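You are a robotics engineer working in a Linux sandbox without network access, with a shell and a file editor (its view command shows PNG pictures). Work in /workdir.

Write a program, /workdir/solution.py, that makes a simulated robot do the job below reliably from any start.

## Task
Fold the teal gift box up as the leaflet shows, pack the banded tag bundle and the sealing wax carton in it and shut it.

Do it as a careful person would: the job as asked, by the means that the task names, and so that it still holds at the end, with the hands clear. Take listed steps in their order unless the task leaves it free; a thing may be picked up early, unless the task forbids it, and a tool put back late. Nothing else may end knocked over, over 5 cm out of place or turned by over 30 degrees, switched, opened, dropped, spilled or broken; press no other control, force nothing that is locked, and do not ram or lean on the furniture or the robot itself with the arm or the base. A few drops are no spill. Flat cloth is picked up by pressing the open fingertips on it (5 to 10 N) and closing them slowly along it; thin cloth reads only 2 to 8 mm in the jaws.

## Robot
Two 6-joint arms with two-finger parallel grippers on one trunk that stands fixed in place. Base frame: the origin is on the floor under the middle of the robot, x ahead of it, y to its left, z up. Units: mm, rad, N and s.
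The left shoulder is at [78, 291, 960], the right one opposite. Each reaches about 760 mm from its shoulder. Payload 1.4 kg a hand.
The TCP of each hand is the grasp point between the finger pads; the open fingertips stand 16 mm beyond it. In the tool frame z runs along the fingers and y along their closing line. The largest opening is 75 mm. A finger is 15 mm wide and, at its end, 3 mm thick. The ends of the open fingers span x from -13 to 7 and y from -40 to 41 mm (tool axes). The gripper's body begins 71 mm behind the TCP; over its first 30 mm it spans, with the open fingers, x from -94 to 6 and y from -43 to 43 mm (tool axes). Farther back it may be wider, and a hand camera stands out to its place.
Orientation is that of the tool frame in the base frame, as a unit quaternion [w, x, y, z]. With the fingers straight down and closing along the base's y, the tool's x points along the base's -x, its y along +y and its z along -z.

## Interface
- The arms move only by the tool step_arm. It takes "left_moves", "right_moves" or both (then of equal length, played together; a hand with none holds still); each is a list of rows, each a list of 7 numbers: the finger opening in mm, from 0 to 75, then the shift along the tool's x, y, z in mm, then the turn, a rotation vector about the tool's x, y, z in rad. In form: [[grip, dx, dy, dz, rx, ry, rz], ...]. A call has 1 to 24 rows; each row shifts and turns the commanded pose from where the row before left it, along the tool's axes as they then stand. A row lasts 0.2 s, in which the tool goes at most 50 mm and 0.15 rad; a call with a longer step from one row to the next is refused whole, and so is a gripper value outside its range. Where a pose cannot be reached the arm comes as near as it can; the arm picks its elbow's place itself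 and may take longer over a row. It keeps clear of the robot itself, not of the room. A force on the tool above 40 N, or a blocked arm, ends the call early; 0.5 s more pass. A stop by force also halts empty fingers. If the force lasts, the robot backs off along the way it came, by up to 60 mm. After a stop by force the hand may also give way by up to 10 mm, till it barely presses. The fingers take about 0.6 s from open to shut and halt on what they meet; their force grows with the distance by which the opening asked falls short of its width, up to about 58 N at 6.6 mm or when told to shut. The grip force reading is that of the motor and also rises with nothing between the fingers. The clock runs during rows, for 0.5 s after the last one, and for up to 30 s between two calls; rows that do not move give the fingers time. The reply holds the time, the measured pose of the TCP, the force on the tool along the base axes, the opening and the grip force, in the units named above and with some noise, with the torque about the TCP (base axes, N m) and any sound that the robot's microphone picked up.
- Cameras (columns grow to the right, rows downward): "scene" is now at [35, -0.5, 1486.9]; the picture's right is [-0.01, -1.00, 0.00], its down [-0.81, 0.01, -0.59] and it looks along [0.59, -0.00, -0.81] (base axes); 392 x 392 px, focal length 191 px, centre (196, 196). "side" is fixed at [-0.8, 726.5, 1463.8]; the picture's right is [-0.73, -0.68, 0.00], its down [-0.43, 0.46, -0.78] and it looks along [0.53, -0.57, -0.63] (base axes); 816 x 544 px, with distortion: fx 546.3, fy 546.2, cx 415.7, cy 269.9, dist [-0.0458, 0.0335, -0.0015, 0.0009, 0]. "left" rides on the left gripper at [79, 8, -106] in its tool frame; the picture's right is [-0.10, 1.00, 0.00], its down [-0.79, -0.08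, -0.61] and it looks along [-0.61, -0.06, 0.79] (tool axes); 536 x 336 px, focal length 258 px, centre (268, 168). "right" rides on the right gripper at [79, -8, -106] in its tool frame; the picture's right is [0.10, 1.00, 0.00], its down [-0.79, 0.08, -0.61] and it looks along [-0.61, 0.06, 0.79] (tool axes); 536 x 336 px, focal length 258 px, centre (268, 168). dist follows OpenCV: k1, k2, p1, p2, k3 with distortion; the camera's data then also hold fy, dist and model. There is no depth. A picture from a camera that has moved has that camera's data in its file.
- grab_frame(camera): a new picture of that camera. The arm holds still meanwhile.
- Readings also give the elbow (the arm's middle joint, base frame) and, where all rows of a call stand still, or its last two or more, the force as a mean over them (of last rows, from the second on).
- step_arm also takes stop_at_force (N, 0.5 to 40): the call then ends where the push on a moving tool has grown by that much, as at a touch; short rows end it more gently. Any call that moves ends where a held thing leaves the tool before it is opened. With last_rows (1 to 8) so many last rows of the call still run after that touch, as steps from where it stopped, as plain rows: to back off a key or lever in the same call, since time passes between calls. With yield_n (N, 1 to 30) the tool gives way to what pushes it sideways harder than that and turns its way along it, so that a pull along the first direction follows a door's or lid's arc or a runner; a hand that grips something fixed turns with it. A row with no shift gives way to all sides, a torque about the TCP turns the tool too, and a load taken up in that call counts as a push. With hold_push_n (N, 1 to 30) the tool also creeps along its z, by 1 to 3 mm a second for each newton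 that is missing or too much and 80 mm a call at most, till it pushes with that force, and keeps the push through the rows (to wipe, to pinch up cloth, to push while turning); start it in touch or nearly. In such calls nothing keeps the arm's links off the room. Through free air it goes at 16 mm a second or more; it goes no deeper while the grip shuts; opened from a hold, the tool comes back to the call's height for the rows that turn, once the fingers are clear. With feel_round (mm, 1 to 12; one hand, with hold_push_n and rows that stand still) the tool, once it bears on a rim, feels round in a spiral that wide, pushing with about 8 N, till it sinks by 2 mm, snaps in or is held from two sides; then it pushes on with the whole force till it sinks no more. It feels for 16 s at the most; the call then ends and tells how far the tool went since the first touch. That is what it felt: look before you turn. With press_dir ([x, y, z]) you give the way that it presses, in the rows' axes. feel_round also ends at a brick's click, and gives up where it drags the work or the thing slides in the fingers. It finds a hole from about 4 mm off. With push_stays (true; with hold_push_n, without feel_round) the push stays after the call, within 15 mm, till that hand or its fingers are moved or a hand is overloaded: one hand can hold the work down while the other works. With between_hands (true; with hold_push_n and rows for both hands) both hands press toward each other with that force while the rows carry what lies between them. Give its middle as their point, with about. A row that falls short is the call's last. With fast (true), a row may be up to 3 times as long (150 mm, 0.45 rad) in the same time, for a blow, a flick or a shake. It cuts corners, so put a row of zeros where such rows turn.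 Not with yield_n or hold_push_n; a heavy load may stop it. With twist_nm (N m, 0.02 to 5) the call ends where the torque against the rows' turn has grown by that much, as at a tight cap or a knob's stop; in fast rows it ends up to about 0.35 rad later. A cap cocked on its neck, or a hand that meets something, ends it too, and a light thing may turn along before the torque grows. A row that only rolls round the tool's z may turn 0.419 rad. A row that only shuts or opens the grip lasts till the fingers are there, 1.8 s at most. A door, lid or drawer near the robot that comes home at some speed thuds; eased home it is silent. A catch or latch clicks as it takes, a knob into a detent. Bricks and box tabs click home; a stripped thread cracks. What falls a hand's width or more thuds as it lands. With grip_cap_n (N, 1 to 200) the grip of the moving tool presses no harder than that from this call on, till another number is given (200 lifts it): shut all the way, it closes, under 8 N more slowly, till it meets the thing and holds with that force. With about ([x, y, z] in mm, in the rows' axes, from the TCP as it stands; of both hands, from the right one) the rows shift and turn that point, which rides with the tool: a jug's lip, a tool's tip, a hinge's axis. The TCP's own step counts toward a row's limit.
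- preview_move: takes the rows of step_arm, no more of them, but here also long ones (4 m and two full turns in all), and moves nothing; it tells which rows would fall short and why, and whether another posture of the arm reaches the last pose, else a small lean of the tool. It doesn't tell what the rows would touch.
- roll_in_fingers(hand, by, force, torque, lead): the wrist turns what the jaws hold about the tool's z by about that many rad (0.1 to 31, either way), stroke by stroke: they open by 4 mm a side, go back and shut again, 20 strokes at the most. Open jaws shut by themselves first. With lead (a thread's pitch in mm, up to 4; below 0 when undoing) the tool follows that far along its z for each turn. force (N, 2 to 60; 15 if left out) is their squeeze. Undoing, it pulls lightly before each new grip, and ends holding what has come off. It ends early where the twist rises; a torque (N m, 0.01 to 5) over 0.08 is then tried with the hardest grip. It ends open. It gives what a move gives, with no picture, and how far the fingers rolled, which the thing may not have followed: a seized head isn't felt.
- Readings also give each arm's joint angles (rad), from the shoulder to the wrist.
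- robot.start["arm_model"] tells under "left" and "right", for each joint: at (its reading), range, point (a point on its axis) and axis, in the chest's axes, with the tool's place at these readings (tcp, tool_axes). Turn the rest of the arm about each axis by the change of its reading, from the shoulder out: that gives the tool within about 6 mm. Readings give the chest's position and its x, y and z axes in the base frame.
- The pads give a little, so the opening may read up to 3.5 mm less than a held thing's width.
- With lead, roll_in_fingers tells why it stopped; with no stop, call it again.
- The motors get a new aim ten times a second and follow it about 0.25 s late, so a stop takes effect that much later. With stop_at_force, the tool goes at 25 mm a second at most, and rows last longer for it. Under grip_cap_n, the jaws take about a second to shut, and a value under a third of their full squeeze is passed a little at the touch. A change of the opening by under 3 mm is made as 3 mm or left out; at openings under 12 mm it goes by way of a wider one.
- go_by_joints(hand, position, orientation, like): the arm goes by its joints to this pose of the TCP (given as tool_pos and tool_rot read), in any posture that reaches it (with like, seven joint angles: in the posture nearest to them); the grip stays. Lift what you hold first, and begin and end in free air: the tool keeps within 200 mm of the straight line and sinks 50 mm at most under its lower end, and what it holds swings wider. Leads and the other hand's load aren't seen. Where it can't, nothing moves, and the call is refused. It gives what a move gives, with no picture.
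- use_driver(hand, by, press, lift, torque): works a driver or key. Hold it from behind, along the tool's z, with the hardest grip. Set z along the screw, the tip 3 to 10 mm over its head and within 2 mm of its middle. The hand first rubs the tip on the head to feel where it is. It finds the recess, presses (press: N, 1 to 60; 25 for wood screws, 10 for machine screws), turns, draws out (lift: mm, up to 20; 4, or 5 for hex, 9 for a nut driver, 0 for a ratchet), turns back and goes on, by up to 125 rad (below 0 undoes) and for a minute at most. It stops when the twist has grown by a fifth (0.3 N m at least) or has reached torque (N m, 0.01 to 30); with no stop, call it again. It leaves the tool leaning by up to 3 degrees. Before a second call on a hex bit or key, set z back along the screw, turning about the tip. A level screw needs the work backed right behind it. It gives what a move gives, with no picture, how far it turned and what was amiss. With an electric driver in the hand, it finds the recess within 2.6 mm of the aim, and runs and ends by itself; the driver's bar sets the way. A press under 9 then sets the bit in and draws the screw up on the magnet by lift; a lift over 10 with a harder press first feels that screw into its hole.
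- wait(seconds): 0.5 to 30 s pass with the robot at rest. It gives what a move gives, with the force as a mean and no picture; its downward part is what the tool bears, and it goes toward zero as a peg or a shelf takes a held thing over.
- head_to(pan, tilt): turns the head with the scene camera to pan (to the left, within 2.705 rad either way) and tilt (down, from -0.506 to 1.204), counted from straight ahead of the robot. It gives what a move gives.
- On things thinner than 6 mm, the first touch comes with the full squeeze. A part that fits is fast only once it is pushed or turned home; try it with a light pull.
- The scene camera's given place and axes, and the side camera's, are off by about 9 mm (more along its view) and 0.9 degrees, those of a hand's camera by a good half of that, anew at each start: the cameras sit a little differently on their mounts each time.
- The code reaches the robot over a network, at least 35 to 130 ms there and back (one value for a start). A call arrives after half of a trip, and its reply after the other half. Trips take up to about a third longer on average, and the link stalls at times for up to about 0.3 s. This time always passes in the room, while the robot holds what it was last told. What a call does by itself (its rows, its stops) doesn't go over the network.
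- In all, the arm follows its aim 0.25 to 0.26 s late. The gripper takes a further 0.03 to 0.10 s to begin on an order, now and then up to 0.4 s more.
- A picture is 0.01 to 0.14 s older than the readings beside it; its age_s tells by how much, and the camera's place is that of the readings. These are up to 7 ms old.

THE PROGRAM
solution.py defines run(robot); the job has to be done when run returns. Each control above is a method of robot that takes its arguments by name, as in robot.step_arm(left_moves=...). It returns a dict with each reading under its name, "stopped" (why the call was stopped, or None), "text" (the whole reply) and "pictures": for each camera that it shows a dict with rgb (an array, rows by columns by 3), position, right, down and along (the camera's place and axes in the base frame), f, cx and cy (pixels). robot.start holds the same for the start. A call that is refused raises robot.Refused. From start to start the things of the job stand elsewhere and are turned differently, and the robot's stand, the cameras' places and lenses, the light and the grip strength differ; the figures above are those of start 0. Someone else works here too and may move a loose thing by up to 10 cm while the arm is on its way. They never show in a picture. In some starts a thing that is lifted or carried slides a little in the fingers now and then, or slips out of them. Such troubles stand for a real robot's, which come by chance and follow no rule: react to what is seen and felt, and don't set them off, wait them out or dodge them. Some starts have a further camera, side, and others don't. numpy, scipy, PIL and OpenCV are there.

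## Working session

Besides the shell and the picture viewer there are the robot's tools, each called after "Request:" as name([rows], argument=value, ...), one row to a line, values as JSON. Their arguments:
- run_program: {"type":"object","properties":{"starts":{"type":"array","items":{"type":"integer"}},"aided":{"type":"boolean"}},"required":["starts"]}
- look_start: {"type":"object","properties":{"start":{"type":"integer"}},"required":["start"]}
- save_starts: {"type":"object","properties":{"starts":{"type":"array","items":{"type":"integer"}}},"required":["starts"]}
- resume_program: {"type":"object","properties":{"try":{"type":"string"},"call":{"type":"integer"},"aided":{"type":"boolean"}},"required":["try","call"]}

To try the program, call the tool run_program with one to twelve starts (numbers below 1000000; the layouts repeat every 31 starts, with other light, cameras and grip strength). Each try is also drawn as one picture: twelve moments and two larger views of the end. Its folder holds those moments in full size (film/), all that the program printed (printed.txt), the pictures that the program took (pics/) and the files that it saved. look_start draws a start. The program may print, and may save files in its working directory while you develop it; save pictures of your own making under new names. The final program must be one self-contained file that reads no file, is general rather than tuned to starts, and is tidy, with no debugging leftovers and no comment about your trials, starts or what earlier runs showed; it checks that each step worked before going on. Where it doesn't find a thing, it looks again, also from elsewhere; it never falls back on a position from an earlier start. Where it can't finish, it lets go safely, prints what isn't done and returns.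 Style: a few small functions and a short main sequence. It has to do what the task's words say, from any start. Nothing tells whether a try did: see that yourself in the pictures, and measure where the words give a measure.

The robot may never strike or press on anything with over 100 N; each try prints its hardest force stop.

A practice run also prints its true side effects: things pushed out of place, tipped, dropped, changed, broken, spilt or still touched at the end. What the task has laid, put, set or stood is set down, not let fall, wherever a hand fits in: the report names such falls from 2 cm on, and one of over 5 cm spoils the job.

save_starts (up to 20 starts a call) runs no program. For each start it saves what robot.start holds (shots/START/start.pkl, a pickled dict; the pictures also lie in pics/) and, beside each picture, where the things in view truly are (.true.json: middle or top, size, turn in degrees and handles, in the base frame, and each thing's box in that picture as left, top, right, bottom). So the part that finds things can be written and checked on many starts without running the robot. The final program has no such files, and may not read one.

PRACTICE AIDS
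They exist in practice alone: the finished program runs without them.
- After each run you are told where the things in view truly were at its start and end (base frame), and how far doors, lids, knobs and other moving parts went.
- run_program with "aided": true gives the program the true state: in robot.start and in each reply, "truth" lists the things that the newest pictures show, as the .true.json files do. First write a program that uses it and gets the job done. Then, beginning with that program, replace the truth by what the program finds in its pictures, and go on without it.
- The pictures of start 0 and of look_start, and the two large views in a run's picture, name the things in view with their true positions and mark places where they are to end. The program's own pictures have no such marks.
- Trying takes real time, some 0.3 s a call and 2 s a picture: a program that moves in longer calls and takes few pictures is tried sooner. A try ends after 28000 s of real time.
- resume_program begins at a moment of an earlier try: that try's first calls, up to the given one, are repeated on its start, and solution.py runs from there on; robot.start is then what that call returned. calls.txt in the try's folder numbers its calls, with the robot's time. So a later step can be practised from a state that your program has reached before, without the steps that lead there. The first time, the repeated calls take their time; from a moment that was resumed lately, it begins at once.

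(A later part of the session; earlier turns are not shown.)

```bash
cd /workdir; cat src/f_plan.py src/g_fold.py
```

```text
# ---------------------------------------------------------------- choosing how to do a thing

PITCHES, FLIPS = (range(-30, 31, 10), .002), ((0, 1), 0)
BULK = 26           # so many of a hand's balls belong to its body and camera


class Move:
    """The ways in which a hand could do one thing, perhaps while the other makes the move `holder`.

    build(**option) gives the aims, stage by stage, from 'above' to 'free'. Each choice is a pair: its values
    and their cost per unit. The fingers may meet the panels in `touches`; `folds` tells for some stages which
    creases stand otherwise by their end. A way's score is the arm's room to its limits (rad) less the costs.
    """

    def __init__(self, rig, hand, build, touches=(), folds=(), holder=None, **choices):
        self.rig, self.hand, self.build, self.holder = rig, hand, build, holder
        self.options = [dict(zip(choices, values)) for values in product(*[values for values, _ in choices.values()])]
        built = [build(**option) for option in self.options]
        self.tools, self.points, self.pushes, balls = (
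            np.array([[get(aims[-1]) for aims in stages.values()] for stages in built])
            for get in (Aim.tool, lambda aim: aim.point, lambda aim: aim.push, lambda aim: aim.balls(True)))
        clear = (balls[:, :, :BULK, 2] - balls[:, :, :BULK, 3]).min((1, 2))
        for k, stage in enumerate(built[0]):
            frames = panel_frames({**rig.belief.angles(), **dict(folds).get(stage, {})})
            clear = np.min([clear, box_gap(balls[:, k, :BULK], frames) - 4, box_gap(balls[:, k, BULK:], frames, touches)], 0)
        self.costs = .012 * np.maximum(6 - clear, 0) + [sum(norm(option[key]) * choices[key][1] for key in option) for option in self.options]

    def asked(self, boxes):
        """The joint angles at the end of each stage, and those to ask for there."""
        q = self.rig.belief.joints(self.hand, boxes @ self.tools)
        return q, pushing(self.hand, q, self.points, turned(boxes, self.pushes))

    def scores(self, places):
        """For each place of the box, the score of each option."""
        hand, boxes = self.hand, flat_pose(*places.T)[:, None, None]
        (q, asked), tools = self.asked(boxes), boxes @ self.tools
        tips = turned(tools, self.points) + tools[..., :3, 3]
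        inside = np.minimum(*map(self.rig.table.inside, (tips, tips - turned(tools, self.points * (0, 2, 0)))))
        borne = np.where(self.pushes[..., 2] < -7, inside / 200 + .01, 1)
        room = np.min([joint_room(q), joint_room(asked), borne], 0).min(-1)
        far = np.maximum(norm((tips - SHOULDER[hand])[..., :2], axis=-1).max(-1) - 420, 0)
        costs = self.costs + .0002 * far + .004 * abs(q[..., 0, :] - self.rig.arms[hand].q).max(-1)
        hopeful = (room > -.05) & (costs < .3)
        room[hopeful] = np.minimum(room[hopeful], .05 + body_room(hand, arm_balls(hand, asked[hopeful], 75)).min(-1) / 200)
        return np.minimum(room, .14) - 4 * np.maximum(.04 - room, 0) - costs

    def spaces(self, place, numbers, stages=slice(None)):
        """The balls that the arm fills in the course of some options."""
        asked = self.asked(flat_pose(*place))[1][numbers][:, stages]
        return arm_balls(self.hand, asked, 60)[:, :, 7:].reshape(len(numbers), -1, 4).astype(np.float32)

    def ways(self, places, tries=3):
        """For each place the best score, the option that has it, and the holder's option that keeps clear of that."""
        if not self.holder:
            return [(own.max(), own.argmax(), None) for own in self.scores(places)]
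        found = []
        for place, own, other in zip(places, self.scores(places), self.holder.scores(places)):
            mine, theirs = np.argsort(-own)[:tries], np.argsort(-other)[:60]
            near = np.maximum(APART + 12 - gap(self.spaces(place, mine)[:, None], self.holder.spaces(place, theirs, [0, -2])), 0)
            both = .8 * np.minimum.outer(own[mine], other[theirs]) + .2 * np.maximum.outer(own[mine], other[theirs]) - .004 * near
            i, k = divmod(both.argmax(), len(theirs))
            found.append((both.max(), mine[i], theirs[k]))
        return found

    def fitness(self, places):
        return vec(*[way[0] for way in self.ways(places)])

    def choose(self):
        self.score, own, other = self.ways(self.rig.belief.place[None], 10)[0]
        self.settle_on(own)
        if self.holder:
            self.holder.settle_on(other)

    def settle_on(self, number):
        self.number, self.option, self.space = number, self.options[number], self.spaces(self.rig.belief.place, [number])[0]

    def rebuild(self):
        self.aims = self.build(**self.option)

    def do(self, *stages, brace=0, **options):
        """Runs some stages. The holder meets that share of their sideways push."""
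        ways = {self.hand: [aim for stage in stages for aim in self.aims[stage]]}
        if brace:
            hold = self.holder.aims['hold'][-1]
            ways[self.holder.hand] = [hold.but(push=hold.push - brace * aim.push * (1, 1, 0)) for aim in ways[self.hand]]
        return self.rig.go(ways, **options)

    def insist(self, stage, most, brace=0):
        """Runs a stage aim by aim, pushing harder or softer, by `most` N at most, as the hand lags or leads; gives the last change."""
        aims, more = self.aims[stage], 0
        for aim in aims + aims[-1:] * 3:
            way = aim.push / (norm(aim.push) + 1e-6)
            self.aims['last'] = still(aim.but(push=aim.push + more * way), 1 + (aim is aims[-1]))
            self.do('last', brace=brace)
            slid = self.rig.off_aim(self.holder.hand, self.holder.aims['hold'][-1]) - self.holder.landed
            lag = (slid - self.rig.off_aim(self.hand, aim)) @ way
            if aim is aims[-1] and (abs(lag) < 2.5 or abs(more) >= most):
                break
            more = np.clip(more + np.clip(.16 * lag, -2.5, 2.5), -most, most)
        return more * way

    def come(self):
        """Brings the hand above its work; tells whether it had far to go."""
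        self.rebuild()
        rig, above = self.rig, self.aims['above'][0]
        far = rig.arms[self.hand].lost or abs(rig.belief.joints(self.hand, rig.belief.box() @ above.tool()) - rig.arms[self.hand].q).max() > .3
        if far:
            rig.travel(self.hand, above)
        return far

    def take_hold(self):
        if 'grip' in self.aims:
            self.do('above', 'down', grip_cap_n=200)
            self.do('grip', grip_cap_n=32)
            if not 1 < self.rig.arms[self.hand].width + 3.5 < 14:
                self.let_go()
                return False
            return self.do('hold')
        return self.do('above', 'down', 'hold')

    def let_go(self):
        return self.do('free', grip_cap_n=200) or self.do('free')

    def lag(self, stage):
        """How far the hand is from the end of a stage."""
        return norm(self.rig.off_aim(self.hand, self.aims[stage][-1]))

    def begin(self, choose=True):
        """Brings the hand above its work and the holder into touch, and makes the aims from a fresh look."""
        holder = self.holder
        for _ in range(4):
            if choose:
                self.choose()
            if gap(self.rig.commanded_balls(OTHER[self.hand]), self.space) < APART + 4:
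                self.rig.park(OTHER[self.hand])
            if self.come() or holder:
                self.do('above', grip_cap_n=200)
                if not sight(self.rig, self.hand, 2, 1):
                    continue
            if holder:
                holder.come()
                if not (holder.take_hold() and sight(self.rig, self.hand, 2, 1)):
                    continue
                holder.landed = self.rig.off_aim(holder.hand, holder.aims['hold'][-1])
            return self.rebuild()
        raise Trouble('the hands do not get to the box')


def across(origin, heading, along, pitch, flip):
    """A maker of aims for jaws that close along x, which runs from `origin` toward `heading`.

    `tilt` swings the fingertips toward +x. `finger` is -1 or 1 for the tip on that side, 0 for the middle.
    """
    frame, s, corner = flat_pose(*origin, heading, 0), -1 if flip else 1, 7.5 * abs(sin(pitch))

    def at(x, z, tilt, width, finger=0, push=(0, 0), pace=40, grip=None):
        return Aim((x - corner * sin(tilt), along, z + corner * cos(tilt)), hand_axes(180 * flip, tilt, 0, pitch * s), width,
                   (0, finger * s * width / 2, TIP), (push[0], 0, push[1]), pace, grip).seen_from(frame)
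    return at


def touching(frames, name, spot, axes, width=0, point=FINGERTIPS, drop=0):
    """The aim at which a finger just touches a panel's outer face near a spot, and the way out from there."""
    back = np.maximum(-frames[name][:3, 2], (-1, -1, 1e-6))
    back /= norm(back)
    place = apply(frames[name], (*spot, 0))
    place[2] = max(place[2] - drop, 5)
    aim = Aim(place + 50 * back, axes, width, point)
    balls, out = aim.balls()[hand_balls(round(width))[:, 1] * point[1] >= 0], 50.
    for _ in range(25):
        free = panel_gap(balls, frames, name)
        if free < .2 or out < -15:
            break
        out, balls = out - free, balls - free * np.r_[back, 0]
    return aim.but(place=place + out * back), back


def bearing(rig, hand, u, v):
    """The heading from a shoulder to a spot, in the box's frame."""
    x, y, _ = apply(inv(rig.belief.box()), SHOULDER[hand])
    return np.degrees(np.arctan2(v - y, u - x))


def press_move(rig, hand, spots, force, folds=()):
    """Shut fingers press on one of the spots, which are given best first."""
    def build(spot, roll, lean, toward):
        aim = Aim((*spots[spot], 4), hand_axes(heading + 90 + roll, lean, heading + toward), 0, push=(0, 0, -force))
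        return dict(above=[aim.eased(0, 0, 72)], down=landing(aim)[:3], hold=landing(aim)[3:], free=[aim.eased(0, 0, 1), aim.eased(0, 0, 72)])
    heading = bearing(rig, hand, *spots[0])
    return Move(rig, hand, build, ('base',) if abs(spots[0][1]) < 80 else ('base', 'back', 'lid'), dict.fromkeys(('down', 'hold'), dict(folds)),
                spot=(range(len(spots)), .002), roll=((-80, -40, 0, 40, 80), 0), lean=((5, 20, 35, 48), .0006), toward=((-35, 0, 35), 0))


def pinch_move(rig, hand, force, alongs, tilts=(), sides=(1, -1)):
    """The jaws take a side wall and press it down. With tilts for the hand to choose from, they set it upright."""
    def build(side, along, pitch, flip, tilt):
        at, angle = across((94 * side, 0), 90 - 90 * side, along * side, pitch, flip), rig.belief.angles()[SIDES[side]]
        x, tilt = 25 * cos(angle), tilt if tilts else (angle - 90) / 2
        shut, loose = at(0 if tilts else x, 25, tilt, 3, grip=0), at(x + .25 * max(tilt, 0), 25, tilt, 40, pace=25)
        return dict(above=[loose.shifted(0, 0, 50)], down=[loose], grip=still(shut, 6), hold=[shut.but(push=(0, 0, -force))],
                    free=[shut, loose, loose, loose.eased(0, 0, 50)])
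    return Move(rig, hand, build, tuple(SIDES.values()), side=(sides, 0), along=alongs, pitch=PITCHES, flip=FLIPS,
                tilt=(tilts or (0,), .004))


# ---------------------------------------------------------------- moving the box to where the arms reach

SIDES = {1: 'far', -1: 'near'}


def standing(rig):
    return [side for side, name in SIDES.items() if rig.belief.angles()[name] > 60]


def table_room(rig, places):
    """By how much (mm) the box would have more room at each place than it needs from other things and the table's edge."""
    frames, boxes = panel_frames(rig.belief.angles()), flat_pose(*places.T)
    shadow = [apply(frames[name], raised(rim[::4])) for name, rim in RIMS.items()]
    if rig.belief.angles()['front'] < 75:
        shadow.append(raised([(u, -190) for u in (-60, 0, 60)] + [(150, v) for v in (-130, -65, 0, 65, 130)]))
    inside = rig.table.inside(apply(boxes, raised([(-94, -87), (-94, 87), (0, 220)]))) + (15, 15, -35)
    return np.minimum(rig.table.room(apply(boxes, np.vstack(shadow))).min(1) - 12, inside.min(1))


def make_room(rig, needs, wishes=list, enough=.08):
    """Moves the box if the needed moves are hard where it lies, to where they, and the wished ones, are easier. Tells whether it did."""
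    here = rig.belief.place.copy()
    room = table_room(rig, here[None])[0]
    if room > -6 and min(move.fitness(here[None])[0] for move in needs) > enough:
        return False
    shifts = product(range(-120, 121, 30), range(-200, 201, 40), range(-54, 55, 18) if standing(rig) else (0,))
    shifts = np.array(sorted(shifts, key=norm))
    fits = [table_room(rig, here + t * shifts) > min(room - 2, 0) * (t < 1) for t in (.33, .67, 1)]
    shifts = shifts[np.all(fits, 0) | ~shifts.any(1)]
    effort = abs(shifts) @ (.00005, .00005, .00015)
    effort[0] = .01 * max(-room - 6, 0) - .015
    promise = np.min([move.scores(here + shifts).max(1) for move in needs], 0) - effort
    best = np.unique(np.r_[0, np.argsort(-promise)[:30]])
    places = here + shifts[best]
    value = np.min([move.fitness(places) for move in needs], 0) - effort[best]
    for move in wishes():
        value += .2 * np.clip(move.fitness(places), -.05, .1)
    movers = ([pinch_move(rig, hand, 0, ((0, -35, 35), .0003), sides=standing(rig)) for hand in HANDS] if standing(rig) else
              [press_move(rig, LEFT, [(0, 40), (-40, 40), (40, 40)], 7.5)])
    carried = np.hstack([mover.scores(places) for mover in movers])
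    carried = np.minimum(carried, carried[0])
    value[1:] += np.minimum(carried[1:].max(1), 0)
    if value.argmax():
        which, number = divmod(carried[value.argmax()].argmax(), len(movers[0].options))
        movers[which].settle_on(number)
        rig.park(OTHER[movers[which].hand])
        for _ in range(3):
            shift_box(rig, movers[which], places[value.argmax()])
            if norm((rig.belief.place - places[value.argmax()])[:2]) < 22:
                break
    return value.argmax() > 0


def shift_box(rig, mover, goal):
    """Slides the box over the table, by a side wall or under a pressing finger."""
    belief, hand = rig.belief, mover.hand
    mover.begin(choose=False)
    if not mover.take_hold():
        return
    start, hold, before = belief.place.copy(), mover.aims['hold'][-1], rig.tool(hand)
    held = hold.place + rig.off_aim(hand, hold)
    toward = np.r_[(goal - start)[:2], 0] / norm((goal - start)[:2] + 1e-6)
    carried = 1 if 'grip' in mover.aims else .69        # card under a pressing finger lags behind
    goal = start + (goal - start) / carried * (1, 1, 'grip' in mover.aims)
    drag = -.6 * hold.push[2] * toward
    way = [hold.seen_from(flat_pose(*(start + t * (goal - start)))) for t in (.05, .25, .5, .75, 1)]
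    rig.go({hand: [aim.but(push=aim.push + drag, pace=18) for aim in way] + way[-1:]}, pose())
    D = rig.tool(hand) @ inv(before)
    belief.place[2] += np.degrees(np.arctan2(D[1, 0] - D[0, 1], D[0, 0] + D[1, 1])) * ('grip' in mover.aims)
    belief.place[:2] += carried * (apply(rig.tool(hand), hold.point) - apply(belief.box(), held))[:2]
    mover.let_go()
    if 'grip' in mover.aims:
        belief.expect(SIDES[mover.option['side']], 80, 3)
    sight(rig, hand, 8 / carried, 4 / carried)


# ---------------------------------------------------------------- creasing panels with one hand

# The crease's middle, the heading outward, the panel's length, the angle to fold to, and the angle that has to stay.
FOLDS = {'far': ((94, 0), 0, 51.2, 150, 78), 'near': ((-94, 0), 180, 51.2, 150, 78),
         'top': ((0, -137.6), -90, 54.4, 162, 84), 'front': ((0, -86.6), -90, 58, 86, 11), 'flap': ((0, 300.6), 90, 42.4, 110, 55),
         'far wing': ((89.6, 235), 0, 42.9, 168, 87), 'near wing': ((-89.6, 235), 180, 42.9, 168, 87)}


DIP = -3.3          # the tilt at which both open fingertips should meet the table


def bent(rig, name):
    """How far a panel stands up; the two creases at the top of the front wall count as one."""
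    angles = rig.belief.angles()
    return angles[name] + (angles['inner'] if name == 'top' else 0)


def expect_all(rig, angles, spread):
    for name, angle in angles.items():
        rig.belief.expect(name, angle, spread)


def expect_bent(rig, name, angle, spread):
    if name == 'top':
        expect_all(rig, {'top': angle / 2, 'inner': angle / 2}, 6 + .35 * angle)
        rig.belief.learn(lambda x: x[Belief.ANGLE + CREASES.index('top'):][:2].sum(), angle, spread)
    else:
        rig.belief.expect(name, angle, spread)
    if name == 'front':
        rig.belief.loosen(('near', 'far', 'near front ear', 'far front ear', 'inner'), 4)


def lift_aims(at, angle, length, goal, tilt, dip):
    """One finger pins the card inside the crease, the other clamps the panel's edge, and the hand tips about the first."""
    edge = length * cos(angle) + HALF * sin(angle)
    inset = min((67 if angle < 12 else 69) - edge, 30)
    wide, grip = min(75, inset + edge + 9), inset * cos(tilt) + length * max(cos(goal - tilt), 0) + HALF

    def pinned(tilt, force, grip=grip, pace=40, width=inset + edge):
        return at(-inset, 2, tilt, width, -1, (0, -force), pace, grip)
    down = pinned(dip, 25, None, width=wide)
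    return dict(above=[at(9 - inset, 70, 0, wide, -1)], land=[at(9 - inset, 28, dip, wide, -1), *landing(down)], level=still(down, 2),
                grip=still(pinned(dip + 1.2 * (angle > 12), 25), 6),
                fold=[pinned(dip + 3, 25), pinned(tilt, 25, pace=22), *still(pinned(tilt, 25), 3)],
                free=[pinned(tilt, 22, 75), pinned(tilt - 5, 12, 75), at(-inset, 7, tilt - 10, 75, -1), at(-inset - 4, 70, 5, 75, -1)])


def overfold_aims(at, angle, length, goal):
    """One finger pins the card far inside the crease; the other draws the standing panel over, its tip on an arc."""
    inset = min(max(52, length + 3), 68 - length * cos(angle) - HALF * sin(angle))
    arc = [(inset + .58 * inset * cos(a) + HALF * sin(a), .58 * inset * sin(a) - HALF * cos(a) - HALF) for a in np.linspace(58, goal, 9)]
    arc = [(np.degrees(np.arctan2(z, x)), min(np.hypot(x, z), 75)) for x, z in arc]
    way = [tuple(np.array((3, 75)) * (1 - t) + np.array(arc[0]) * t) for t in (.33, .67)] + arc

    def pinned(tilt, width, force, pace=40):
        return at(-inset, 2, tilt, width, -1, (0, -force), pace, width - 1.5 * (force > 20 and width < 72))
    return dict(above=[at(-inset, 70, 3, 75, -1)], land=landing(pinned(3, 75, 20)),
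                fold=[pinned(*step, 21 + i, 15) for i, step in enumerate(way[:7])],
                more=[pinned(*step, 27, 25) for step in way[7:]] + still(pinned(*way[-1], 27), 13),
                free=[pinned(*way[7], 18), pinned(*way[4], 10), pinned(15, 75, 4), at(-inset, 10, 10, 75, -1), at(-inset, 70, 5, 75, -1)])


def fold_move(rig, name, lifting=False):
    origin, heading, length, goal, _ = FOLDS[name]
    lifting = lifting or bent(rig, name) < 38 or name == 'front'

    def build(along, pitch, flip, less, dip=DIP):
        at, angle = across(origin, heading, along, pitch, flip), bent(rig, name)
        return lift_aims(at, angle, length, goal, 44 - less, dip) if lifting else overfold_aims(at, angle, length, goal)
    slide = 35 if name in ('far', 'near', 'flap') else 15
    touches = [other for other in PANELS if name in lineage(other)] + [PANELS[name][0]]
    return Move(rig, LEFT, build, touches, along=((0, -slide, slide), .0004),
                pitch=(range(-20, 21, 10), .003) if bent(rig, name) < 12 else PITCHES, flip=FLIPS, less=((0, 8, 15) if lifting else (0,), .002))


def level(move, dip):
    """Tips the hand till the outer finger rests on the table too."""
    for _ in range(4):
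        if dip != DIP:
            move.aims = move.build(**move.option, dip=dip)
            move.do('level')
        if move.rig.outer_share(move.hand, move.aims['level'][0]) > .1:
            return
        dip -= 1.2


def fold(rig, name, wishes=list):
    """Folds a panel again and again till it stays far enough up."""
    goal, enough = FOLDS[name][3:]
    misses, stiff = 0, name == 'top'        # it takes a hard lift at the corner to break both creases at the top
    for cycle in range(12):
        before = bent(rig, name)
        if before > enough - 1.5 * misses * (before > enough - 8):
            return
        move = fold_move(rig, name, stiff and before < 62)
        stiff = stiff and before < 28
        make_room(rig, [move], wishes, .02 if cycle else .05)
        move.begin()
        done = move.do('above', 'land', grip_cap_n=200)
        if done and 'grip' in move.aims:
            if before < 28:
                level(move, DIP - misses % 3)
            squeeze = min(15 + 1.5 * misses, 19) if before < 28 else 26
            move.do('grip', grip_cap_n=squeeze - 2)
            done = move.do('fold', 'free', grip_cap_n=squeeze)
            expect_bent(rig, name, min(1.2 * before + 18, SET * goal), 9 if name == 'front' else 15)
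        elif done:
            done = move.do('fold', 'more', 'free', grip_cap_n=45)
            expect_bent(rig, name, max(before, SET * goal), 12)
        if not done:
            rig.go({move.hand: [aim.eased() for aim in move.aims['free'][-2:]]}, grip_cap_n=200)
        sight(rig, move.hand, 7, 2.5)
        misses += bent(rig, name) < before + 4
    if bent(rig, name) < enough - 8:
        raise Trouble(f'the {name} crease does not stay folded')


# ---------------------------------------------------------------- the ears

EARS = {'front': (RIGHT, -1, 138, 66), 'back': (LEFT, 1, 160, 84)}      # the hand, the sign of v, the angle to fold to, the angle that has to stay


def ear_aims(frames, name, rest, steps, axes):
    """The edge of one open finger swings the ear in; then the jaws squeeze it toward the side wall."""
    side, t = PANELS[name][0], EARS[name.split()[1]][1]
    s, push, squeeze = 1 if side == 'far' else -1, [], []
    outer = np.sign(axes[0, 1]) * s
    point, balls = (0, -outer * 31, TIP), hand_balls(62)[BULK:]
    finger = (balls[balls[:, 1] * outer < 0, :3] - point) @ axes.T
    finger = finger[finger[:, 2] < 22]
    for angle in steps:
        along, inward = t * frames[angle][name][:3, 1], frames[angle][name][:3, 2]
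        lead = finger[(finger @ (inward - .3 * along)).argmax()]
        aim, back = touching(frames[angle], name, (118 * s, t * (83.3 + 45 - lead @ along)), axes, 62, point)
        if not push:
            push.append(aim.shifted(*12 * back))
        if angle <= max(110, rest):
            push.append(aim.but(push=-back * 1.3 * np.clip(1.5 * (angle - rest), 0, .65 * angle + 8) / 45, pace=15))
            continue
        for _ in range(2):
            other = aim.balls()[BULK:][outer * hand_balls(round(aim.opening))[BULK:, 1] > 0]
            width = np.clip(aim.opening - panel_gap(other, frames[angle], side), 4, 62)
            aim = aim.but(opening=width, point=(0, -outer * width / 2, TIP), pace=15)
        squeeze.append(aim)
    return dict(above=[push[0].shifted(0, 0, 52)], down=push[:1], push=push[1:], squeeze=squeeze + still(squeeze[-1], 10),
                free=[aim.eased() for aim in (*squeeze[::-1], *push[:0:-1][:2])] + [push[-2].eased(0, 0, 55)])


def ear_move(rig, name):
    (hand, t, last, _), s = EARS[name.split()[1]], 1 if 'far' in name else -1

    @lru_cache(None)
    def swung(angles):
        rest = dict(angles)[name]
        steps = [rest] + [a for a in (25, 50, 70, 90, 110, 122, 135, 148) if rest + 5 < a < last - 4] + [last]
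        return {a: panel_frames({**dict(angles), name: a}) for a in steps}, rest, steps

    def build(flip, yaw, lean, pitch):
        frames, rest, steps = swung(tuple(rig.belief.angles().items()))
        return ear_aims(frames, name, rest, steps, hand_axes(180 - 180 * flip + yaw, lean, yaw, pitch))
    holder = press_move(rig, OTHER[hand], [(0, -45 * t), (-40 * s, -45 * t), (-40 * s, 0)], 13)
    return Move(rig, hand, build, (name, PANELS[name][0]), holder=holder, flip=((0, 1), .02 * (t < 0)), yaw=((0, -22, 22), .001),
                lean=((0, -10, 12), .002), pitch=((0, -15, 15, -30, 30), .0015))


def fold_ears(rig, names, wishes=list):
    for name in names:
        (_, _, last, enough), side, tried = EARS[name.split()[1]], PANELS[name][0], []
        for attempt in range(4):
            if rig.belief.angles()[name] > enough - 2 * attempt:
                break
            move = ear_move(rig, name)
            move.costs[tried] += .03
            make_room(rig, [move], wishes, .02 - .03 * attempt)
            move.begin()
            tried.append(move.number)
            move.do('above', 'down', 'push', 'squeeze', grip_cap_n=14)
            reached = move.lag('squeeze') < 10
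            move.let_go()
            rig.belief.expect(name, SET * last if reached else rig.belief.angles()[name], 14 if reached else 25)
            rig.belief.expect(side, rig.belief.angles()[side], 3)
            move.holder.let_go()
            sight(rig, move.hand)
        if rig.belief.angles()[name] < enough - 10:
            raise Trouble(f'the {name} does not stay folded in')
```

```bash
cd /workdir; cat src/c_see.py src/e_find.py
```

```text
# ---------------------------------------------------------------- seeing

def camera_pose(picture):
    return pose(picture['position'], rot(rotvec(np.array([picture['right'], picture['down'], picture['along']]).T)))


def project(picture, points):
    """Pixels of points that are given in the camera's frame."""
    return points[..., :2] / np.maximum(points[..., 2:], 5) * picture['f'] + [picture['cx'] - .5, picture['cy'] - .5]


def along_normals(image, pixels, normals, steps, outside):
    at = pixels[:, None] + steps[None, :, None] * normals[:, None]
    return map_coordinates(image, [at[..., 1], at[..., 0]], order=1, cval=outside)


def rim_in_picture(picture, points, directions):
    """Pixels of rim points, the rim's normals there, and how a shift of a point moves it along its normal."""
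    pixels = project(picture, points)
    run = project(picture, points + directions) - pixels
    normals = np.c_[-run[:, 1], run[:, 0]] / (norm(run, axis=1)[:, None] + 1e-9)
    depth = np.maximum(points[:, 2:], 5)
    return pixels, normals, np.c_[normals, -(normals * points[:, :2]).sum(1)[:, None] / depth] * picture['f'] / depth


def robust_step(J, offsets, prior, pull, scale):
    """One Gauss-Newton step that heeds outliers little; gives the step and its information matrix."""
    step = np.zeros(J.shape[1])
    for _ in range(4):
        weights = 1 / (1 + ((offsets - J @ step) / scale) ** 2) / (2 * scale) ** 2
        information = J.T @ (J * weights[:, None]) + prior
        step = np.linalg.solve(information, J.T @ (weights * offsets) - pull)
    return step, information


FINGER = np.array([(7.4, 56.8, -42.5), (7.4, 51.9, -30.5), (7.4, 46.7, -18.5), (7.4, 43.4, -6.5), (7.4, 41.6, 5.5), (7.4, 40, 13.5),
                   (7.4, 37.5, 13.5), (-3.5, 37.5, 13.5), (-11.2, 37.5, 5.5), (-20.4, 37.5, -6.5), (-28, 37.5, -18.5),
                   (-35.9, 37.5, -30.5), (-44.5, 37.5, -42.5)])


def find_mount(picture, hand):
    """Where a hand's camera truly sits on the tool, from the outline of the open fingers in its picture."""
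    s = SIDE[hand]
    T = inv(pose((79.3, 7.3 * s, -106.2), rot(rotvec(np.array([[-.098 * s, -.788, -.608], [.995, -.077 * s, -.06 * s], [0, -.611, .792]])))))
    points, directions = [], []
    for side in (-1, 1):
        for a, b in zip(FINGER[:-1] * (1, side, 1), FINGER[1:] * (1, side, 1)):
            n = max(2, int(norm(b - a) / 2.5))
            points += [a + (b - a) * (i + .5) / n for i in range(n)]
            directions += [(b - a) * side / norm(b - a)] * n
    green = cv2.GaussianBlur(picture['rgb'][..., 1].astype(np.float32), (0, 0), .7)
    prior, total = np.diag(vec(5, 5, 5, .008, .008, .008) ** -2), np.zeros(6)
    for reach in (24, 20, 14, 10, 7, 5, 3, 3):
        X = apply(T, points)
        pixels, normals, G = rim_in_picture(picture, X, directions @ T[:3, :3].T)
        steps = np.arange(-reach - 1, reach + 1.1, .25)
        shade = along_normals(green, pixels, normals, steps, np.nan)
        rise = np.nan_to_num(shade[:, 8:] - shade[:, :-8])
        contrast = rise / (np.nan_to_num(shade[:, :-8]) + 30)
        rise *= abs(np.arange(rise.shape[1]) - contrast.argmax(1)[:, None]) <= 8
        weights = np.maximum(rise - .5 * rise.max(1)[:, None], 0) + 1e-9
        offsets, ok = weights @ steps[4:-4] / weights.sum(1), contrast.max(1) > .2
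        step, _ = robust_step(np.c_[G, np.cross(X, G)][ok], offsets[ok], prior, prior @ total, max(reach / 4, .6))
        total += step
        T = nudge(step) @ T
    return inv(T)


def tealness(rgb):
    r, g, b = cv2.split(cv2.GaussianBlur(rgb.astype(np.float32), (0, 0), .6))
    return (np.minimum(g, 1.15 * b) - r) / (g + 25), (g + b) / 2 - r


def first_hit(frames, points):
    """For the ray through each point, at what share of the way to it each panel is met; inf where it is not."""
    met = np.full((len(frames), len(points)), np.inf)
    for i, (name, M) in enumerate(frames.items()):
        rays, eye, (normals, levels) = points @ M[:3, :3], -M[:3, 3] @ M[:3, :3], EDGES[name]
        for z in (-HALF, HALF):
            share = (z - eye[2]) / (rays[:, 2] + 1e-9)
            inside = ((eye[:2] + share[:, None] * rays[:, :2]) @ normals < levels + .3).all(1) & (share > 0)
            met[i] = np.where(inside, np.minimum(met[i], share), met[i])
    return met


def visible_rim(picture, T, angles, wanted=PANELS):
    """Where a camera sees teal end (T: box to camera): points, the rim's directions, and the panels' numbers."""
    frames, parts = {name: T @ F for name, F in panel_frames(angles).items()}, []
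    for i, (name, M) in enumerate(frames.items()):
        if name in wanted:
            rim, face = RIMS[name], np.sign(-M[:3, 3] @ M[:3, 2])
            X = apply(M, raised(rim, face * HALF))
            facing = -((rim[:, [3, 2]] * (1, -1)) @ M[:3, :2].T * X).sum(1) / norm(X, axis=1)
            parts.append(np.c_[X, face * rim[:, 2:4] @ M[:3, :2].T, np.full(len(X), i), facing, rim[:, 4], abs(M[:3, 3] @ M[:3, 2]) / norm(X, axis=1)])
    rim = np.vstack(parts)
    pixels, (height, width) = project(picture, rim[:, :3]), picture['teal'].shape
    rim = rim[(rim[:, 2] > 30) & (pixels > 4).all(1) & (pixels < (width - 5, height - 5)).all(1) & (rim[:, 9] * picture['f'] > .08 * rim[:, 2])]
    X, directions, panels = rim[:, :3], rim[:, 3:6], rim[:, 6].astype(int)
    pixels, normals, _ = rim_in_picture(picture, X, directions)
    thick = 2 * HALF * np.maximum(rim[:, 7], 0) * picture['f'] / X[:, 2]
    past = np.c_[normals * (thick[:, None] + 3) / picture['f'], np.zeros(len(X))] * X[:, 2:]
    before, beyond = np.split(first_hit(frames, np.vstack([X, X + past])), 2, axis=1)
    before[panels, np.arange(len(X))] = np.inf
    ok = (before.min(0) > 1 - 3 / X[:, 2]) & (np.isinf(beyond.min(0)) | (rim[:, 8] * thick > 1.5))
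    ok &= np.isfinite(along_normals(picture['teal'], pixels, normals, vec(-3, 0, 3), np.nan)).all(1)
    return X[ok], directions[ok], panels[ok]


def teal_ends(picture, pixels, normals, reach):
    """How far along each normal the teal ends; nan where it does not."""
    steps = np.arange(-reach - 3, reach + 3.1, .5)
    teal, blue = (along_normals(picture[key], pixels, normals, steps, np.nan) for key in ('teal', 'blue'))
    a, b, c = (blue[:, i:i - 12 or None] - blue[:, i + 4:i - 8] for i in (3, 4, 5))
    within, after = teal[:, 1:-11], np.minimum(np.minimum(teal[:, 8:-4], teal[:, 10:-2]), teal[:, 12:])
    hit = (b >= a) & (b > c) & (b > .35 * blue[:, 1:-11]) & (within > .14) & (after < .35 * within)
    offsets = np.where(hit, steps[6:-6] + .25 * (c - a) / np.where(hit, 2 * b - a - c, 1), np.inf)
    offsets = offsets[np.arange(len(offsets)), abs(offsets).argmin(1)]
    return np.where(np.isfinite(offsets), offsets, np.nan)


CARRIES = np.array([[crease in lineage(name) for crease in CREASES] for name in PANELS])

# Creases that are searched together when their card is not where it was thought to be, with the angles to try.
GUESSES = {('front', 'top', 'inner'): [(90, 85, 95)] + [(front, share * roll, (1 - share) * roll) for front, roll, share in
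                                                       product(range(0, 57, 8), range(52, 101, 12), (.2, .8))],
           ('back', 'lid'): list(product(range(0, 91, 9), repeat=2)),
           **{(name,): [(angle,) for angle in range(24, 97, 6)] for name in CREASES if name.startswith(('near', 'far'))}}


class Fit:
    """Fits the box to one picture. z holds a nudge of its pose in the camera's frame, then the changes of the angles."""

    def __init__(self, picture, T, angles, spread):
        self.picture, self.T, self.angles, self.spread, self.prior = picture, T, angles, spread, inv(spread)

    def state(self, z):
        return nudge(z[:6]) @ self.T, dict(zip(CREASES, self.angles + z[6:]))

    def agreement(self, z, wanted=PANELS, reach=3):
        """How many rim points are met, and how many should be in view."""
        X, directions, _ = visible_rim(self.picture, *self.state(z), wanted)
        pixels, normals, _ = rim_in_picture(self.picture, X, directions)
        return np.nansum(np.exp(-(teal_ends(self.picture, pixels, normals, reach) / (.6 * reach)) ** 2)) if len(X) else 0, len(X)

    def score(self, z, wanted=PANELS):
        met, seen = self.agreement(z, wanted)
        return met - .4 * seen - .5 * z @ self.prior @ z

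    def refine(self, z, reaches):
        """Draws the rim to the nearest ends of teal within a shrinking reach; gives z and its information matrix."""
        information = self.prior
        for reach in reaches:
            T, angles = self.state(z)
            X, directions, panels = visible_rim(self.picture, T, angles)
            if len(X) < 10:
                break
            pixels, normals, G = rim_in_picture(self.picture, X, directions)
            J, frames = np.c_[G, np.cross(X - z[:3], G), CARRIES[panels]], panel_frames(angles)
            for i, name in enumerate(CREASES):
                M, (_, point, axis, _) = T @ frames[name], PANELS[name]
                J[:, 6 + i] *= np.radians((X - apply(M, (*point, 0))) @ np.cross(np.eye(3), M[:3, :2] @ axis).T * G).sum(1)
            offsets = teal_ends(self.picture, pixels, normals, reach)
            ok = np.isfinite(offsets)
            step, information = robust_step(J[ok], offsets[ok], self.prior, self.prior @ z, max(reach / 4, .7))
            z = z + step
            z[6:] = np.maximum(z[6:], -self.angles - 6)
        return z, information

    def scan(self, z):
        """Tries each doubtful crease at all its likely angles."""
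        for i, name in enumerate(CREASES):
            spread, unit = np.sqrt(self.spread[6 + i, 6 + i]), np.arange(len(z)) == 6 + i
            if spread > 2.5:
                carried = [other for other in PANELS if name in lineage(other)]
                trials = np.r_[z[6 + i], np.linspace(-2.8, 2.8, min(int(3 * spread), 45)) * spread]
                z = max((np.where(unit, max(turn, -self.angles[i]), z) for turn in trials), key=lambda t: self.score(t, carried))
        return z

    def surprises(self, z, fixed):
        """The folded creases that are plainly not where z has them, with the angles that suit the picture best."""
        found = {}
        for names, guesses in GUESSES.items():
            numbers, carried = [CREASES.index(name) for name in names], [other for other in PANELS if names[0] in lineage(other)]
            now, units = (self.angles + z[6:])[numbers], np.eye(len(z))[6:][numbers]
            met, seen = self.agreement(z, carried) if now.sum() > (45 if 'top' in names else 10) and names[0] not in fixed else (0, 0)
            if met >= (.5 if len(names) == 1 else .7) * seen - 2:
                continue
            loose, reach = Fit(self.picture, self.T, self.angles, self.spread + 40 ** 2 * units.T @ units), 4 if self.picture['name'] == 'scene' else 12
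            trials = sorted((z + (guess - now) @ units for guess in guesses), key=lambda trial: vec(-1, .5) @ self.agreement(trial, carried, reach))
            best = max((loose.refine(trial, (reach, reach * 2 // 3 + 1, 4, 3))[0] for trial in trials[:2 * len(names)]), key=loose.score)
            met, seen = self.agreement(best, carried)
            if loose.score(best) > loose.score(z) + 5 and met > .5 * seen - 2:
                found.update(zip(names, (self.angles + best[6:])[numbers]))
                z = best
        return found

    def solve(self):
        """The best z of up to a few beginnings, with its information matrix."""
        X = visible_rim(self.picture, *self.state(np.zeros(len(self.spread))))[0]
        X = X if len(X) else self.T[None, :3, 3]
        moves = np.array([np.c_[np.eye(3), np.cross(np.eye(3), p).T] * self.picture['f'] / max(p[2], 60) for p in X[::10]])[:, :2]
        reach = np.clip(2.5 * np.sqrt((moves @ self.spread[:6, :6] * moves).sum(2).max(1)).mean(), 8, 50)
        reaches, root, chance, found = [int(r) for r in np.geomspace(reach, 4, 6)], np.linalg.cholesky(self.spread), np.random.default_rng(0), []
        for attempt in range(5):
            z = self.refine(root @ chance.normal(size=len(root)) * (attempt > 0), reaches)[0]
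            found.append(self.refine(self.scan(z), (6, 4, 3, 3)))
            met, seen = self.agreement(found[-1][0])
            if met > .72 * seen:
                break
        return max(found, key=lambda fit: self.score(fit[0]))


class Belief:
    """A Kalman filter over the errors of both arms and of the scene camera, the box's place and its creases' angles."""
    ARM = {LEFT: 0, RIGHT: 27}
    SCENE, PLACE, ANGLE = 54, 60, 63
    LOCAL = [1.2] * 3 + [.005] * 3

    def __init__(self, mounts):
        arm = [.035] * 6 + [.003, .003, .008] + [2] * 3 + [.015] * 3 + [3] * 3 + [.008] * 3 + self.LOCAL
        spread = vec(*arm, *arm, 7, 7, 12, .015, .015, .015, 100, 100, 30, *[.3] * len(CREASES))
        self.x, self.P, self.mounts, self.fixed = np.zeros(len(spread)), np.diag(spread ** 2), mounts, ()

    def errors(self, hand, x=None):
        """An arm's joint offsets, sag, tool error (with what is peculiar to this posture) and base error."""
        e = (self.x if x is None else x)[self.ARM[hand]:]
        sag = np.eye(3, 6, 1) * e[6:9, None]
        return e[:6], sag, nudge(e[9:15] + e[21:27]), pose(SHOULDER[hand]) @ nudge(e[15:21]) @ pose(-SHOULDER[hand])

    def tool(self, hand, q, x=None):
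        """Where the tool truly is at these joint readings."""
        offsets, sag, tool, base = self.errors(hand, x)
        return base @ forward(hand, q + offsets + weight_torques(hand, q) @ sag) @ tool

    def joints(self, hand, T):
        """The joint readings at which the tool truly has that pose."""
        offsets, sag, tool, base = self.errors(hand)
        q = backward(hand, inv(base) @ T @ inv(tool)) - offsets
        return q - weight_torques(hand, q) @ sag

    def camera(self, picture, x=None):
        x = self.x if x is None else x
        if picture['name'] == 'scene':
            return camera_pose(picture) @ nudge(x[self.SCENE:self.PLACE])
        return self.tool(picture['name'], picture['joints'], x) @ self.mounts[picture['name']]

    @property
    def place(self):
        return self.x[self.PLACE:self.ANGLE]

    def box(self, x=None):
        return flat_pose(*(self.x if x is None else x)[self.PLACE:self.ANGLE])

    def angles(self):
        return dict(zip(CREASES, self.x[self.ANGLE:]))

    def doubt(self, name):
        return np.sqrt(self.P.diagonal()[self.ANGLE + CREASES.index(name)])

    def assume(self, first, values, spreads):
        for i, (value, spread) in enumerate(zip(values, spreads), first):
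            self.P[i, :] = self.P[:, i] = 0
            self.x[i], self.P[i, i] = value, spread ** 2

    def expect(self, name, angle, spread):
        self.assume(self.ANGLE + CREASES.index(name), [angle], [spread])

    def new_posture(self, hand):
        self.assume(self.ARM[hand] + 21, np.zeros(6), self.LOCAL)

    def loosen(self, names, spread):
        for name in names:
            self.expect(name, self.angles()[name], np.hypot(self.doubt(name), spread))

    def unsettle(self, shift, turn):
        """The box may have moved by about so much, and its creases may have crept."""
        loose, creep = np.arange(self.PLACE, len(self.x)), [.02 * abs(a) * (name not in self.fixed) + .1 for name, a in self.angles().items()]
        self.P[loose, loose] += vec(shift, shift, turn, *creep) ** 2

    def learn(self, measure, value, spread):
        """Takes in that measure(x) is about `value`."""
        now = measure(self.x)
        H = np.array([(measure(self.x + 1e-4 * unit) - now) / 1e-4 for unit in np.eye(len(self.x))])
        gain = self.P @ H / (H @ self.P @ H + spread ** 2)
        self.x, self.P = self.x + gain * (value - now), self.P - np.outer(gain, H @ self.P)

    def see(self, picture, wary=True):
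        """Takes in a picture if the box in it is about as believed, and tells whether it was."""
        T = inv(self.camera(picture)) @ self.box()

        def change(x):
            D = inv(self.camera(picture, x)) @ self.box(x) @ inv(T)
            return np.r_[D[:3, 3], rotvec(D[:3, :3] * 1.) if abs(D[:3, :3] - np.eye(3)).max() > 1e-3 else (D[2, 1], D[0, 2], D[1, 0]), (x - self.x)[self.ANGLE:]]

        A = np.array([change(self.x + 1e-4 * unit) / 1e-4 for unit in np.eye(len(self.x))]).T
        spread = A @ self.P @ A.T + np.diag(vec(.3, .3, .4, .0012, .0012, .002, *[.01] * len(CREASES)) ** 2)
        fit = Fit(picture, T, self.x[self.ANGLE:], spread)
        z, information = fit.solve()
        met, seen = fit.agreement(z)
        surprises = fit.surprises(z, self.fixed) if wary and met > .3 * seen else {}
        for name, angle in surprises.items():
            self.expect(name, angle, 4)
        if surprises:
            return self.see(picture, False)
        if met < max(12, .5 * seen):
            return False
        gain = self.P @ A.T @ fit.prior
        x = self.x + gain @ z
        self.x, self.P = x + gain @ (A @ (x - self.x) - change(x)), self.P - gain @ (spread - inv(information)) @ gain.T
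        return True


# ---------------------------------------------------------------- finding things

def seen_at(rig, picture, image, points, outside=np.nan):
    """The values of an image at the pixels that show these points of the base frame."""
    pixels = project(picture, apply(inv(rig.belief.camera(picture)), points))
    return map_coordinates(image, [pixels[..., 1], pixels[..., 0]], order=1, cval=outside)


def best_place(rig, picture, image, inner, outers, *ranges):
    """The (x, y, yaw) at which an image is higher at the inner points than at any group of outer ones, with that contrast."""
    shifts, best = raised(list(product(*ranges[:2])), TABLE), (-np.inf, None)
    for yaw in ranges[2]:
        inside, *outside = (seen_at(rig, picture, image, shifts[:, None] + apply(flat_pose(0, 0, yaw, 0), points), 0).mean(1)
                            for points in (inner, *outers))
        scores = inside - (np.mean(outside, 0) + np.max(outside, 0)) / 2
        if scores.max() > best[0]:
            best = (scores.max(), vec(*shifts[scores.argmax(), :2], yaw))
    return best


def around(middle, reach, steps):
    return [m + np.arange(-(r // step), r // step + 1) * step for m, r, step in zip(middle, reach, steps)]


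def find_box(rig, picture, middle, reach):
    """Searches a scene picture for the box, folded as it is believed to be."""
    frames = panel_frames(rig.belief.angles())
    inner = np.vstack([apply(frames[name], raised(.85 * rim[::8, :2] + .15 * rim[:, :2].mean(0))) for name, rim in RIMS.items()])
    T = inv(rig.belief.camera(picture)) @ flat_pose(*middle)
    ring = raised([(u, v) for u in range(-190, 191, 18) for v in range(-240, 391, 18)])
    met = [np.isfinite(first_hit({name: T @ F for name, F in frames.items()}, apply(T, ring + (*step, 0))).min(0))
           for step in ((0, 0), (28, 0), (-28, 0), (0, 28), (0, -28))]
    teal = np.where(np.isnan(picture['teal']), .4, picture['teal'] > .14)
    contrast, place = best_place(rig, picture, teal, inner, [ring[~met[0] & np.any(met[1:], 0)]], *around(middle, reach, (14, 14, 6)))
    if contrast > .35:
        rig.belief.assume(Belief.PLACE, place, (14, 14, 4))
    return contrast > .35 and rig.look('scene', picture)


def search(rig, middle, reach):
    """Takes both arms out of the way and finds the box with the scene camera; gives the picture."""
    rig.park(*HANDS)
    for pan, tilt in ((None, None), (.3, 1.), (-.1, .85)):
        if pan is not None:
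            rig.take(rig.robot.head_to(pan=pan, tilt=tilt))
        picture = rig.picture('scene')
        if find_box(rig, picture, middle, reach):
            return picture
    raise Trouble('the box cannot be found')


def sight(rig, hand, shift=3, turn=1.5):
    """Looks at the box, which may have moved a little. Tells whether that hand saw it; if not, it was found from afar."""
    for more in (1, 5):
        rig.belief.unsettle(shift * more, turn * more)
        if rig.look(hand):
            return True
    search(rig, rig.belief.place.copy(), (112, 112, 36))
    return False


class Table:
    """Where the table's near edge runs and where its top is free, from a scene picture of the flat blank."""
    CELL, CORNER, SHAPE = 5, vec(100, -600), (160, 280)

    def __init__(self, rig, picture):
        cells = raised(self.CORNER + self.CELL * np.indices(self.SHAPE).reshape(2, -1).T, TABLE)
        r, g, b, teal = (seen_at(rig, picture, image, cells).reshape(self.SHAPE)
                         for image in (*cv2.split(picture['rgb'].astype(np.float32)), picture['teal']))
        blank = np.zeros(self.SHAPE, np.uint8)
        for _, _, _, outline in PANELS.values():
            cv2.fillConvexPoly(blank, np.round(self.index(apply(rig.belief.box(), raised(outline)))[:, ::-1]).astype(np.int32), 1)
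        away, yellow = distance_transform_edt(blank == 0) * self.CELL, (2 * g - r - b) / (r + g + 20)
        usual = np.nanpercentile(yellow[(away > 15) & (away < 60) & (teal < 0)], 70)
        self.bare = (teal < .05) & ((yellow > .55 * usual) | (np.minimum(r, g) > 246))
        self.edge = self.near_edge(binary_opening(self.bare, np.ones((4, 4))), away > 15)
        taken = ~self.bare & (away > 15) & np.isfinite(teal) & (self.inside(cells).reshape(self.SHAPE) > 12)
        self.free = distance_transform_edt(~binary_opening(taken, np.ones((3, 3)))) * self.CELL

    def index(self, points):
        return (points[..., :2] - self.CORNER) / self.CELL

    def near_edge(self, bare, uncovered):
        """The line x = a + b y on which most columns of the map begin to be table."""
        first, columns = bare.argmax(0), np.arange(self.SHAPE[1])
        ok = bare.any(0) & uncovered[np.maximum(first - 1, 0), columns]
        x, y = (self.CORNER + self.CELL * np.c_[first, columns][ok]).T
        lines = product(np.arange(120, 500, 3), np.linspace(-.25, .25, 51))
        return max(lines, key=lambda line: (abs(x - line[0] - line[1] * y) < 6).sum())

    def inside(self, points):
        """How far points lie beyond the near edge."""
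        return points[..., 0] - self.edge[0] - self.edge[1] * points[..., 1] - 8

    def room(self, points):
        """How far points lie from other things."""
        return map_coordinates(self.free, np.moveaxis(self.index(points), -1, 0), order=1, mode='nearest')
```

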